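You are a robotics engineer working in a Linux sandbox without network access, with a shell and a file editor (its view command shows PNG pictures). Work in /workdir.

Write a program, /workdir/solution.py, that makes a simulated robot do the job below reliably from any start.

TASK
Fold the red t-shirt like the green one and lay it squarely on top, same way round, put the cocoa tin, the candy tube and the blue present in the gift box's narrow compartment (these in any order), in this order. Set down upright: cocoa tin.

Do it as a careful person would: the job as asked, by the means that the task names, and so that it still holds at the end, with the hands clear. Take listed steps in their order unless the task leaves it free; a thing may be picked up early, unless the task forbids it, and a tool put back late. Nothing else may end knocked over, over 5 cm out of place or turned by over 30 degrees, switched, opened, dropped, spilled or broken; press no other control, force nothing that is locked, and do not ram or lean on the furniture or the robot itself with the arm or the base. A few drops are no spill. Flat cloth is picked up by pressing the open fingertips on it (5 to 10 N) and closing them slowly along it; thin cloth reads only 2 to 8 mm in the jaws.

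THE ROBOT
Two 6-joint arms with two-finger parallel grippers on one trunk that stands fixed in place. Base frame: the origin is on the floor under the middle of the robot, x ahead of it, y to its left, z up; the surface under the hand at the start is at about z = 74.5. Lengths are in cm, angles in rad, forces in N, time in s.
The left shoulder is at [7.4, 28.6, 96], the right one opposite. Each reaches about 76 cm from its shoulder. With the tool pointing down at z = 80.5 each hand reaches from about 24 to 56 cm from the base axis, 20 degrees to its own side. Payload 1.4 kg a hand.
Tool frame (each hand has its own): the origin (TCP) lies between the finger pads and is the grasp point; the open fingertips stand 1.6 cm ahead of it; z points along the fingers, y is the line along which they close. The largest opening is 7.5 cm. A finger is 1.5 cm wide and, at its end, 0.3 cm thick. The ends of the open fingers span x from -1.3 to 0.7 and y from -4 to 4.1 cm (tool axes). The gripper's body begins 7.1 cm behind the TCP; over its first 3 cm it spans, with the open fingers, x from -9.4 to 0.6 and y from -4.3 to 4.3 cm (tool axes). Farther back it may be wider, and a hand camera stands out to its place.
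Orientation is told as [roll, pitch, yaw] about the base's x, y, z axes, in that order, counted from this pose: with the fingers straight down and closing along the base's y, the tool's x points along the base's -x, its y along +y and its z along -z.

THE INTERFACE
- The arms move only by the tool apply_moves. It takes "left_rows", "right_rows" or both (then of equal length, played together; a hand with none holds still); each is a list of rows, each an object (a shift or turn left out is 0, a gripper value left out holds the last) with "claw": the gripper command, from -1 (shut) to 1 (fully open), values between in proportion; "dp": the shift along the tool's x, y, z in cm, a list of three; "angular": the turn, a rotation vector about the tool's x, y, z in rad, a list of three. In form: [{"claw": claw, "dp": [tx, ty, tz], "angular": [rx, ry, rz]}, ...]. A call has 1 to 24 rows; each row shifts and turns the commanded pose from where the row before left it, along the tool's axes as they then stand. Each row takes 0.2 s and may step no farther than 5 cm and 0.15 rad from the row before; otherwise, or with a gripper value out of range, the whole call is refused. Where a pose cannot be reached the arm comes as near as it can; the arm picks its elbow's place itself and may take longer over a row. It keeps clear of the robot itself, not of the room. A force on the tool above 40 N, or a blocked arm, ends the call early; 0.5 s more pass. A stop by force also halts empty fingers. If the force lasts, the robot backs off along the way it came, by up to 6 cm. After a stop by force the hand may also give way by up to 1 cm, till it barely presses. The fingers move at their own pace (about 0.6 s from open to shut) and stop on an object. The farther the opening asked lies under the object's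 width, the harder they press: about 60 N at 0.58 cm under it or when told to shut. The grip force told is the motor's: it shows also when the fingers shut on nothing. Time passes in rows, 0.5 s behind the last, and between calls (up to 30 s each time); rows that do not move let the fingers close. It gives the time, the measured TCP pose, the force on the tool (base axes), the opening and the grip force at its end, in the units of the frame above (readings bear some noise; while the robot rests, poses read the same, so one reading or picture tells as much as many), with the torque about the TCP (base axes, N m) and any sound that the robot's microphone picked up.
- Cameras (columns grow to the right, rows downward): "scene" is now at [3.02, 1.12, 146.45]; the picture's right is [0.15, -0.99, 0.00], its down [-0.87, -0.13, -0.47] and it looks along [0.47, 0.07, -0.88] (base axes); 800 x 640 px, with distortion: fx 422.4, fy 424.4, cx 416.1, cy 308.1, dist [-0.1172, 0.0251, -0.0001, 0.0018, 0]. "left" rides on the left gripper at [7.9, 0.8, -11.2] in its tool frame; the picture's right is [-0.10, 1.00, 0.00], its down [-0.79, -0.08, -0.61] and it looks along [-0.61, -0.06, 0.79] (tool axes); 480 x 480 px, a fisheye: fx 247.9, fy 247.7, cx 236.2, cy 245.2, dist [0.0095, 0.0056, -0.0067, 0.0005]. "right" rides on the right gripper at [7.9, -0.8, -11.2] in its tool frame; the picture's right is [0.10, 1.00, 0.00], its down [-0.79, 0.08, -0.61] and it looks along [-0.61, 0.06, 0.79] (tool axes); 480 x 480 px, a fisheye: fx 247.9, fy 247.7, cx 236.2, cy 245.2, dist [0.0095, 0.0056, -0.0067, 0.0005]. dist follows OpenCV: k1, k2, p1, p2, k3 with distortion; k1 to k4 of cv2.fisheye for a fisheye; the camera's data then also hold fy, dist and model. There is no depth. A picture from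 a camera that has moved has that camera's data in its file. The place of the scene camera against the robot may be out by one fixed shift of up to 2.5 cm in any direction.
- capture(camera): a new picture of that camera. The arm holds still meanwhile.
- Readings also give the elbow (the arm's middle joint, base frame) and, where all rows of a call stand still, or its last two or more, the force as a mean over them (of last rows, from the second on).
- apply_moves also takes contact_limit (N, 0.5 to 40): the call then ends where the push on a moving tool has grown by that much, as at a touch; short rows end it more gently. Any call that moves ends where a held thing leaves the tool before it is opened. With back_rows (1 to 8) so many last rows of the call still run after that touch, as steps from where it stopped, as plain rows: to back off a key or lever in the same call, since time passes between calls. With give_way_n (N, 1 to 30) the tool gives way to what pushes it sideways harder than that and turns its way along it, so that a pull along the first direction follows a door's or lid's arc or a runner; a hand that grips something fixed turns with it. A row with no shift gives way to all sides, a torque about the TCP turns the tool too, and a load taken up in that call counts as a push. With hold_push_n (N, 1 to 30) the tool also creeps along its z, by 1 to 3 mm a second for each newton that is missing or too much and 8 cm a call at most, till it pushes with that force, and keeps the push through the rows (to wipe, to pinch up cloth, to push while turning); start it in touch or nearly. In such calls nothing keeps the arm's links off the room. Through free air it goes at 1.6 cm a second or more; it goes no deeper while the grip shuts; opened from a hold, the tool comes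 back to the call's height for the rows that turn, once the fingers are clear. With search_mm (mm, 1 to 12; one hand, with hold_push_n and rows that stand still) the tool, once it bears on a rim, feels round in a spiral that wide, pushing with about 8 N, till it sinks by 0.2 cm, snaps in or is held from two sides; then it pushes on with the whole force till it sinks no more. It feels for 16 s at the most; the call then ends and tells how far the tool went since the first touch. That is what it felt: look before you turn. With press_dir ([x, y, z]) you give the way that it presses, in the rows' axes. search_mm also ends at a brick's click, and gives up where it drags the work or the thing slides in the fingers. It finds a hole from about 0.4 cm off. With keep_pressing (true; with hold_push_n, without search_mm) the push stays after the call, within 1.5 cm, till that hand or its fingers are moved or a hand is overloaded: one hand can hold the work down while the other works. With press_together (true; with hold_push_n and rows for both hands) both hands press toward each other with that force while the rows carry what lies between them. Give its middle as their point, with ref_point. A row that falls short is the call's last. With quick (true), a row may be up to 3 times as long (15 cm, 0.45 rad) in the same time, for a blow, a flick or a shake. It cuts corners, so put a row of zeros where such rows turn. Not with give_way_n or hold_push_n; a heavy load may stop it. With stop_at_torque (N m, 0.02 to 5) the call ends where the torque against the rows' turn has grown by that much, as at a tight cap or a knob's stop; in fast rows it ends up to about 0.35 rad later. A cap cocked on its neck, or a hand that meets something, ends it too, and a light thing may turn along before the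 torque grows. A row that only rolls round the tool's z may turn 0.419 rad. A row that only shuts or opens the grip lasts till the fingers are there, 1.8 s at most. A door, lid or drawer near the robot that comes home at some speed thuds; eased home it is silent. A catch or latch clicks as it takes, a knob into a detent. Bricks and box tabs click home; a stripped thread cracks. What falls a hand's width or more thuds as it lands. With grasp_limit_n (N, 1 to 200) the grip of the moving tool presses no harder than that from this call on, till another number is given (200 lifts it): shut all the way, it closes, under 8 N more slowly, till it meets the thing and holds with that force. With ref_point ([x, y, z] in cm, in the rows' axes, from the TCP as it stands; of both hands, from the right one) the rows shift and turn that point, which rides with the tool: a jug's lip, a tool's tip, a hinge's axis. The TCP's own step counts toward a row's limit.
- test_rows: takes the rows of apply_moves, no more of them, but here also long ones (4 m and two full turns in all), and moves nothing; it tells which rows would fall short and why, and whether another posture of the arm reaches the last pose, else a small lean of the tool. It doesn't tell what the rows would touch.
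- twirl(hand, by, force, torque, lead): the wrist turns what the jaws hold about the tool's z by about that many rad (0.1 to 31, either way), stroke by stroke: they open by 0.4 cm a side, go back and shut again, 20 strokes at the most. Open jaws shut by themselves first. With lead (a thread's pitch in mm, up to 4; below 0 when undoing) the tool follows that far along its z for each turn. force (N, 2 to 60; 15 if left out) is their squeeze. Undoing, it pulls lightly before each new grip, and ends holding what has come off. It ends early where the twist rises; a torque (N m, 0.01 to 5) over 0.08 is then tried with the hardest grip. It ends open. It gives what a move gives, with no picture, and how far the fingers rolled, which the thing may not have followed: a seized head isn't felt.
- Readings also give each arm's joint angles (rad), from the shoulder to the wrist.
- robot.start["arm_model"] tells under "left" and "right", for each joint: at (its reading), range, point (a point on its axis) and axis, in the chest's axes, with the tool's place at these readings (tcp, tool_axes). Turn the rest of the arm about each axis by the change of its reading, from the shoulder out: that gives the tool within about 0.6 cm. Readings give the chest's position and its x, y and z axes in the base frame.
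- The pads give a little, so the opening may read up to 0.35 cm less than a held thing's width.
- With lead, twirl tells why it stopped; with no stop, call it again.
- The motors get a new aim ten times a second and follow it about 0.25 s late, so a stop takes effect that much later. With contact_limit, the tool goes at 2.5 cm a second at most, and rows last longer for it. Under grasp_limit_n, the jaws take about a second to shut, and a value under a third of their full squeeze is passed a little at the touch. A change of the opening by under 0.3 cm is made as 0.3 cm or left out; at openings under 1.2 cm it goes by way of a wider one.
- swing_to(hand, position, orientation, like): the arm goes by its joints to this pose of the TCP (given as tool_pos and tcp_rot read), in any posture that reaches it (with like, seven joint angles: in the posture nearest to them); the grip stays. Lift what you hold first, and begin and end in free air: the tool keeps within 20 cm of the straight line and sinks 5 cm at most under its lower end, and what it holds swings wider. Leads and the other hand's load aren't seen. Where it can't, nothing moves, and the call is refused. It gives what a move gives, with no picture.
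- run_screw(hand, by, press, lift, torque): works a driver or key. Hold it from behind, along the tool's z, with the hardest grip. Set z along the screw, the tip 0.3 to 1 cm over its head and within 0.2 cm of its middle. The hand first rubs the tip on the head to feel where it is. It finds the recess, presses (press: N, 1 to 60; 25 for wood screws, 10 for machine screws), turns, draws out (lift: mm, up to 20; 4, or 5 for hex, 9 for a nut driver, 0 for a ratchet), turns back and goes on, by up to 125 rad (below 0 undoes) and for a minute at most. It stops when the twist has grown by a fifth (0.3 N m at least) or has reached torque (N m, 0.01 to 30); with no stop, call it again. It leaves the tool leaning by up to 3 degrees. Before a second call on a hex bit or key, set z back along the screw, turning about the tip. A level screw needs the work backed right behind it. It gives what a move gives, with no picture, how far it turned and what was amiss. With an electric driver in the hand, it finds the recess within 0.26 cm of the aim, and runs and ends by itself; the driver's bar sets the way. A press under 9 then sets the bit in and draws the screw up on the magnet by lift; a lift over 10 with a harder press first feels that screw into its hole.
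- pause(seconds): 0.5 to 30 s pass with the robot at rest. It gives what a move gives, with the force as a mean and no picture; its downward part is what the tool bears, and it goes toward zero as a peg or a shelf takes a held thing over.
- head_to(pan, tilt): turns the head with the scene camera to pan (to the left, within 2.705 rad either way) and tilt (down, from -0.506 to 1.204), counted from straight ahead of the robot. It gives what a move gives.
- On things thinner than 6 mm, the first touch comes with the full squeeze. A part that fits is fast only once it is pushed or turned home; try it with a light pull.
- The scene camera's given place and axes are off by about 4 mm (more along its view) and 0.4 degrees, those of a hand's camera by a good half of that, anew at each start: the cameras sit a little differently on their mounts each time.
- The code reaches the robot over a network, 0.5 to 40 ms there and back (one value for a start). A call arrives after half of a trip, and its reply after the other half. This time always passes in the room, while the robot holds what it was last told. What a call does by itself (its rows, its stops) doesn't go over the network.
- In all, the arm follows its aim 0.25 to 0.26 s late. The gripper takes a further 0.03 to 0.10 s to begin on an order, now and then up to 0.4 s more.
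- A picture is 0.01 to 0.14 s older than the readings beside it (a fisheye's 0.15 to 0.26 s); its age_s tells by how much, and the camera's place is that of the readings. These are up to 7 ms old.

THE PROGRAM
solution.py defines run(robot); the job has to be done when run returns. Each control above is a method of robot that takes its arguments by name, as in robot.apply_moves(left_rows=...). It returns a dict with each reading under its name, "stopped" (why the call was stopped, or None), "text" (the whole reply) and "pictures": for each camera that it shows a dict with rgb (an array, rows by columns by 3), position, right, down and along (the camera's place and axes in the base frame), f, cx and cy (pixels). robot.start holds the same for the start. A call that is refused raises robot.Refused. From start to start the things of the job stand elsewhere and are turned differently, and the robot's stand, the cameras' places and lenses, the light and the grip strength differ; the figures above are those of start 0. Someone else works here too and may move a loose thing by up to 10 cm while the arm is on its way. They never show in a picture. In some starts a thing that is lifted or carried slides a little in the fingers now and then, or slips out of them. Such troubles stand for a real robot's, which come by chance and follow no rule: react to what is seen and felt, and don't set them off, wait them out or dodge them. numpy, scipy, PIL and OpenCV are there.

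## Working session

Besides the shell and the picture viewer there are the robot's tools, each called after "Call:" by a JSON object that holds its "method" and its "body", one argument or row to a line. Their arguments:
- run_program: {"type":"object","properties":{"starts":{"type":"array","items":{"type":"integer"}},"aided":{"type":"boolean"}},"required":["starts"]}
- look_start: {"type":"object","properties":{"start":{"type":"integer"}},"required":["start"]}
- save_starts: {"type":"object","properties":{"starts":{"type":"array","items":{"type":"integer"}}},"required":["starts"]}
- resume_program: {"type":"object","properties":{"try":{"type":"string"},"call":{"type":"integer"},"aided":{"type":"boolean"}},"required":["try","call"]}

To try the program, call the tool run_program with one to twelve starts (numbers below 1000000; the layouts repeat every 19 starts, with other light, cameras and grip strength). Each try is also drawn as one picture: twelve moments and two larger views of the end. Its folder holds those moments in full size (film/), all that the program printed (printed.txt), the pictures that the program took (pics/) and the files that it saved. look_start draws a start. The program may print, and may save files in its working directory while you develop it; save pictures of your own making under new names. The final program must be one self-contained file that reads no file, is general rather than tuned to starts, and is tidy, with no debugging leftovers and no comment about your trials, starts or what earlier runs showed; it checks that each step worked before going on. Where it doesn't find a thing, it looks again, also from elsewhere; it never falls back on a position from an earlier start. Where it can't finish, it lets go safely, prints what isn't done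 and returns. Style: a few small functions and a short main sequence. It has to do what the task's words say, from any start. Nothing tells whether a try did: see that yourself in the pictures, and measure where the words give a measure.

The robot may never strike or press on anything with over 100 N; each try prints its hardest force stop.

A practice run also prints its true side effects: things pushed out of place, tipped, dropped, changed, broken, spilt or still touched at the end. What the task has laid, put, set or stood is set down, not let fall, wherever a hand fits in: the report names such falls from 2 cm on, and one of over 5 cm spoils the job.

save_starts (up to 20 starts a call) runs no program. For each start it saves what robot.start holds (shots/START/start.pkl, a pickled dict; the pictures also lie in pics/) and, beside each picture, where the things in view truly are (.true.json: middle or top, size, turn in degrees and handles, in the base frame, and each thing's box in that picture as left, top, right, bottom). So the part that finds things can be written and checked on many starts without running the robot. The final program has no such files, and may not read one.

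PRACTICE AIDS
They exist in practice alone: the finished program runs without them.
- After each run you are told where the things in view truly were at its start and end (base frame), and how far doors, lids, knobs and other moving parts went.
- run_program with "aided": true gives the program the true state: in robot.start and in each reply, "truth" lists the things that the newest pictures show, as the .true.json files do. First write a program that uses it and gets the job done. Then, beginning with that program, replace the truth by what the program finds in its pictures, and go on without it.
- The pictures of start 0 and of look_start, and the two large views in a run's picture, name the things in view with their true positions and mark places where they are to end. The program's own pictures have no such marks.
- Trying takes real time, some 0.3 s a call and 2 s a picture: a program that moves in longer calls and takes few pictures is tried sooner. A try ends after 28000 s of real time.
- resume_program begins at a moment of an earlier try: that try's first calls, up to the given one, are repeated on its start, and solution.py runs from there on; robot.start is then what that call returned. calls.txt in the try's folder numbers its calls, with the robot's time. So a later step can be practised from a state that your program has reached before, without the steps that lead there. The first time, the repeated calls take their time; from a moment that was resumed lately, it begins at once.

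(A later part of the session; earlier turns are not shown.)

View /workdir/v/g.png

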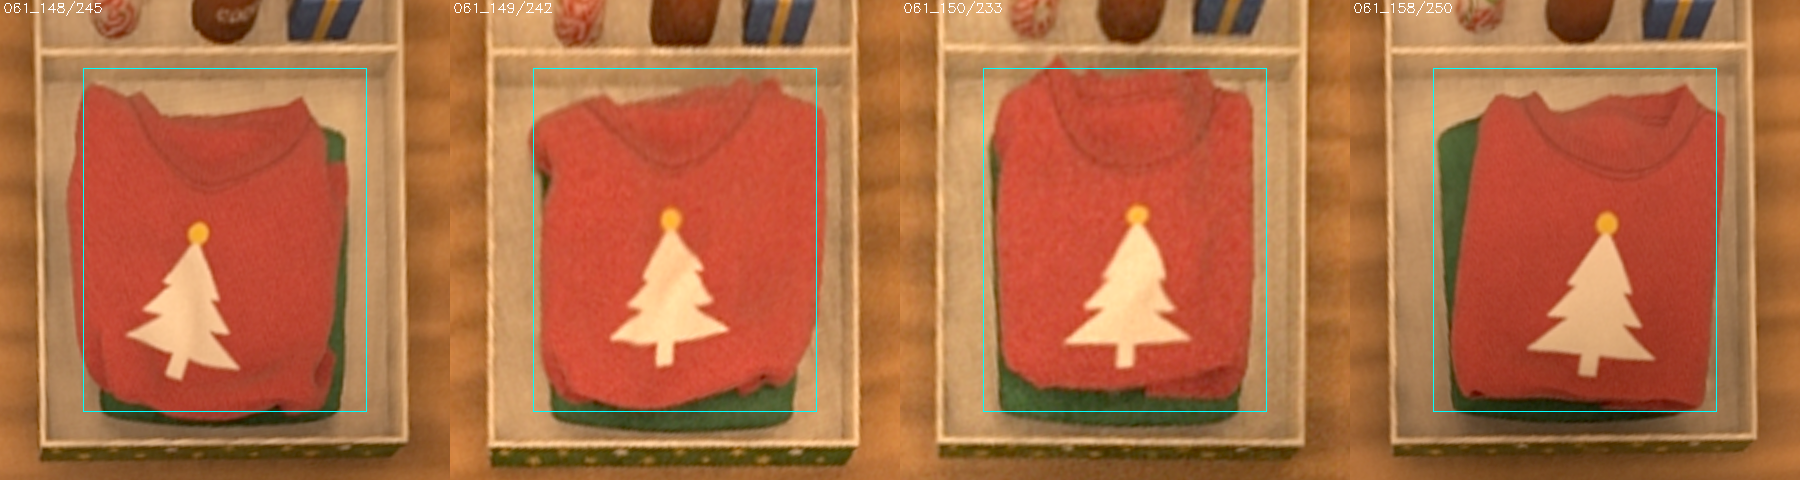

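View /workdir/runs/061_start151/film.png

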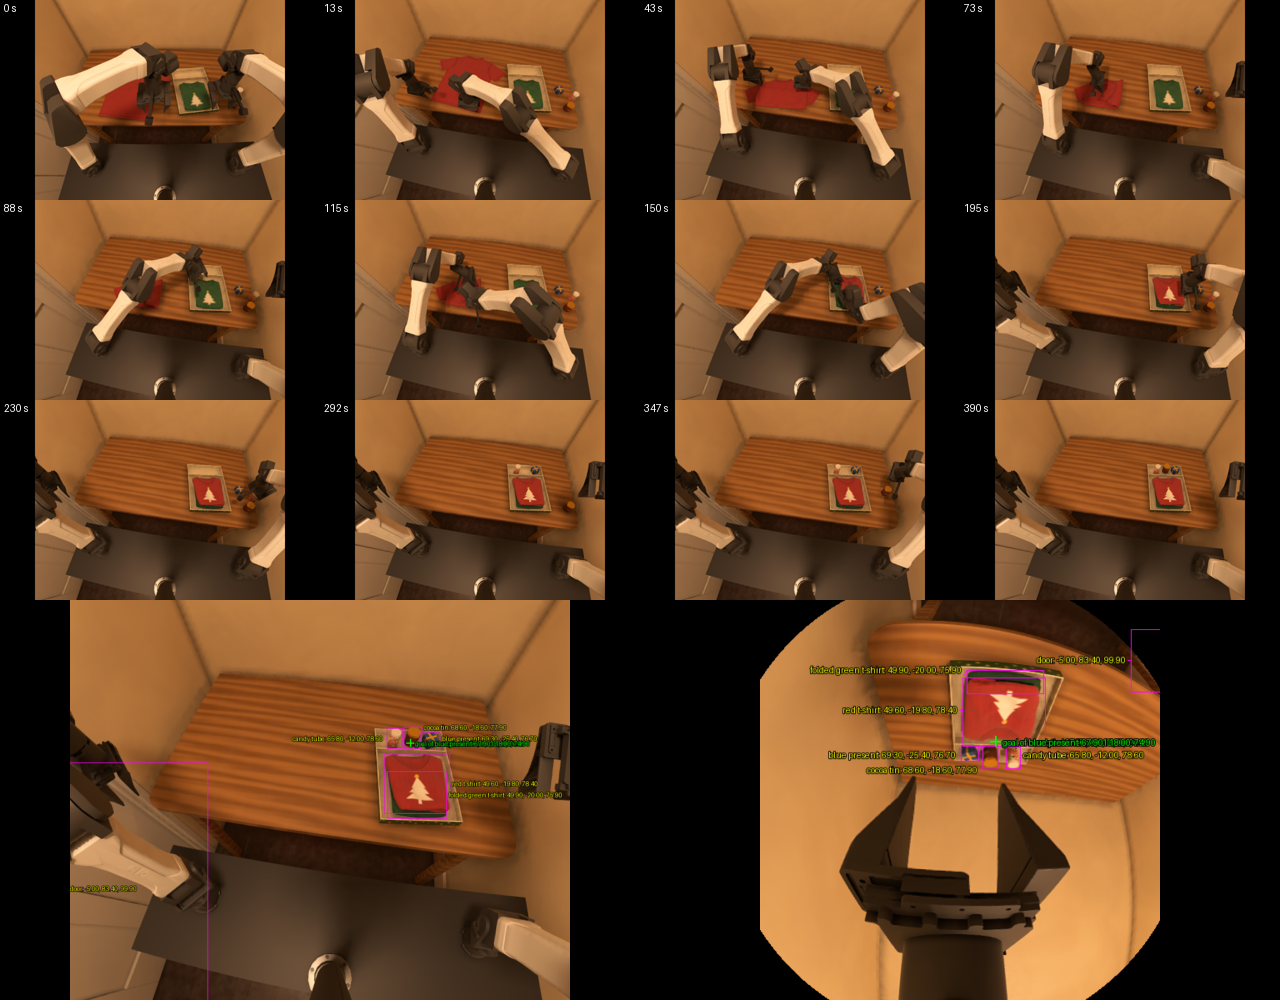

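View /workdir/runs/061_start150/film.png

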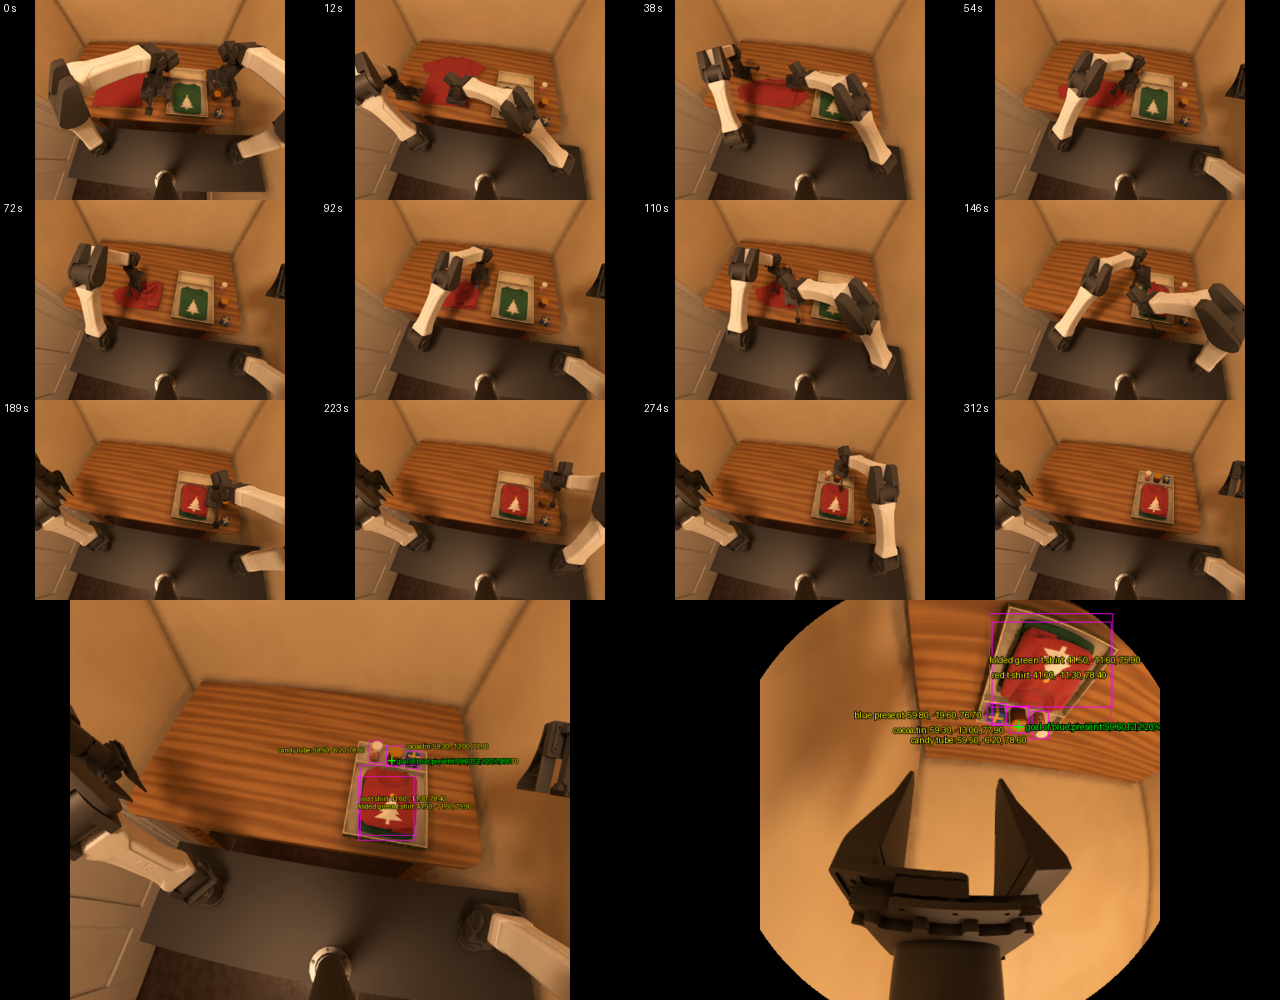

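```bash
cd /workdir && grep -nE "open\(|pickle|imwrite|imread|truth|say\(|log\(|dump\(|tell\(|TODO|start [0-9]|run [0-9]|time\.sleep|^import|^from" solution.py; echo ---; grep -n "#" solution.py | head -70; echo ---; sed -n '1225,1315p' solution.py; python -m pyflakes solution.py 2>&1 | head; cmp solution.py runs/061_start150/solution.py && echo identical
```

```text
6:import re
7:from contextlib import suppress
9:import cv2
10:import numpy as np
11:from scipy.optimize import least_squares
12:from scipy.spatial.transform import Rotation
415:        self.colour = np.log(cv2.GaussianBlur(np.array(picture['rgb'], np.float32), (0, 0), .7) + 6)
480:    counts = np.histogram2d(r - g - WOOD[0], g - b - WOOD[1], 41, [[-.41, .41]] * 2, weights=r > np.log(55))[0]
---
64:# ---------------------------------------------------------------- the arms
71:# An arm as balls: link (0 hand, 1 wrist, 2 forearm, 3 upper arm), place in that link, radius.
334:# ---------------------------------------------------------------- seeing
345:WOOD = .62, .87  # the table's colour as the logarithms of red / green and of green / blue
646:# ---------------------------------------------------------------- the shirt
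649:LAID = 3.9, 3, 90  # where over the pile the hands let go of that fold: v, height and slope
650:TWIST = rad(3.3)  # by so much the shirt ends to the right of the heading in which the hands lay it
912:# ---------------------------------------------------------------- the gifts
1284:# ---------------------------------------------------------------- the job
---
    rise = carry_height(held, stops, blocks)
    way = [{R: (p + rise * UP, angles)} for p, angles in stops]
    try:
        rig.travel(*way, step=2.2, weights=(1, 3, 3))
        set_down(rig, eyes, gift, held, spot, put, box)
        gift.dropped = False
    except Trouble as trouble:
        if R.width < gift.width - 1 or 'left the tool' in str(trouble):
            gift.dropped = True
        else:
            rig.travel({R: (xyz(R.p, way[-1][R][0][2]), R.angles)}, *way[-2::-1], step=2.2)
            lower(rig, *stops[0])
        raise
    finally:
        rig.move({R: [(None, None, gift.width + 1.8)]}, rows=3)
        rig.shift({R: -5 * R.R[:, 2] + 2 * UP}, step=2)
    gift.middle = spot + gift.height / 2 * UP


def in_compartment(box, point):
    return np.all(np.abs(box.local(point) - [COMPARTMENT, 0]) < [4.2, 12])


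def find_gifts(rig, eyes, gifts):
    """The gifts that are to be seen; the right hand's camera helps to look for those that the head's misses."""
    def views():
        yield from eyes.scenes()
        for x, y in (34, -30), (44, -32), (46, -14):
            rig.travel({rig.R: ((x, y, 98), [0, 0, 0])})
            yield eyes.view('right').hide_hand(rig.R)

    seen = []
    for view in views():
        seen += [gift for gift in gifts if gift not in seen and find_gift(view, gift, rig.wall)]
        if len(seen) == len(gifts):
            break
    return seen


def pack_all(rig, eyes, box):
    """Moves gifts until a look shows them all set down in the compartment. Gives the names of those that are not."""
    gifts = make_gifts()
    rig.spare[0] = .12
    for moves_left in range(12, -1, -1):
        seen = find_gifts(rig, eyes, gifts)
        loose = [gift for gift in seen if not in_compartment(box, gift.middle) or gift.dropped or gift.upright and gift.lying]
        blocks = {gift: box_blocks(box) + [other.block() for other in seen if other is not gift] for gift in loose}
        plans = {gift: plan_gift(rig, gift, blocks[gift], box) for gift in loose}
        gift = max(loose, key=lambda gift: plans[gift][0], default=None)
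        if not gift or plans[gift][0] < -3.5 or not moves_left:
            return [gift.name for gift in gifts if gift in loose or gift not in seen]
        try:
            move_gift(rig, eyes, gift, plans[gift], blocks[gift], box)
        except Trouble as trouble:
            print(f'Trying again with the {gift.name}:', trouble)
            gift.failed.append(plans[gift][1])
            rig.jaws([rig.R], gift.opening)


# ---------------------------------------------------------------- the job

def retried(step, rig, eyes, *facts):
    """Runs a step of the folding; after trouble it lets go and begins that step anew, with a fresh look."""
    for _ in range(2):
        try:
            return step(rig, eyes, *facts)
        except Trouble as trouble:
            print('Trying again:', trouble)
            rig.let_go()
    return step(rig, eyes, *facts)


def run(robot):
    rig = Rig(robot)
    eyes = Eyes(rig)
    undone = ['the red t-shirt', 'the gifts']
    try:
        eyes.look(lambda view: survey(eyes, view))
        upper = retried(half_fold, rig, eyes)
        upper = retried(side_fold, rig, eyes, upper)
        pile = retried(lay, rig, eyes, upper)
        pat(rig, pile)
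        off, box = eyes.look(lambda view: (check_shirt(view, pile), find_box(view, pile.shifted(4.9 * pile.u))))
        undone = [f'the red t-shirt (an edge is {off:.1f} cm off)'] * int(off > 2.5) + ['the gifts']
        undone[-1:] = pack_all(rig, eyes, box)
    except (Trouble, robot.Refused) as trouble:
        print('Stopped:', trouble)
        with suppress(Trouble):
            rig.let_go()
    print('Not done: ' + ', '.join(undone) if undone else 'Done.')
python3.13: No module named pyflakes
identical
```

```bash
cd /workdir && cat > t80.py <<'E'
import glob, json, sys, numpy as np, cv2
from PIL import Image, ImageDraw
tiles=[]
for n in map(int,sys.argv[2:]):
    d=glob.glob(f'runs/{sys.argv[1]}_start{n}')[0]
    fs=sorted(glob.glob(d+'/pics/*right.png'))[-14:]
    best=None
    for f in fs:
        a=np.array(Image.open(f).convert('RGB')).astype(float)+6
        red=(np.log(a[...,0]/a[...,1])>1.0)&(np.log(a[...,1]/a[...,2])<.55)&(a[...,0]>70)
        s=red.sum()
        if best is None or s>best[0]: best=(s,f)
    im=Image.open(best[1]).convert('RGB').resize((380,380)); ImageDraw.Draw(im).text((4,4),f'{n} {best[1][-13:]}',fill='white')
    tiles.append(np.array(im))
while len(tiles)%5: tiles.append(np.zeros_like(tiles[0]))
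Image.fromarray(np.vstack([np.hstack(tiles[i:i+5]) for i in range(0,len(tiles),5)])).save('v/h.png')
E
python t80.py 061 150 151 152 153 154 155 156 157 158 159
```

```text
(no output)
```

View /workdir/v/h.png

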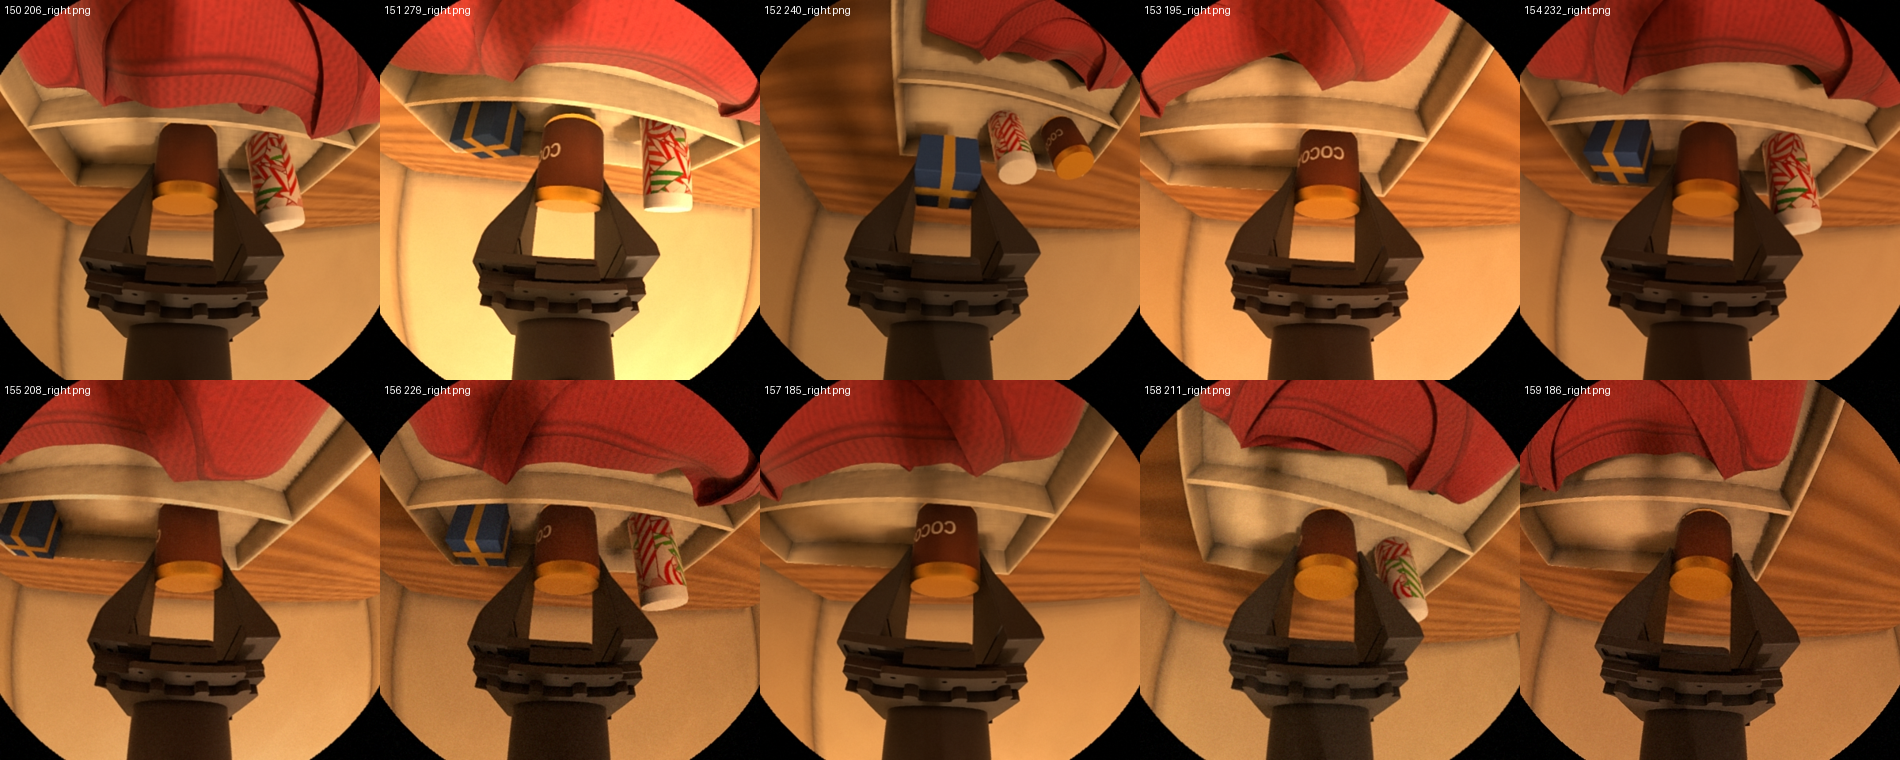

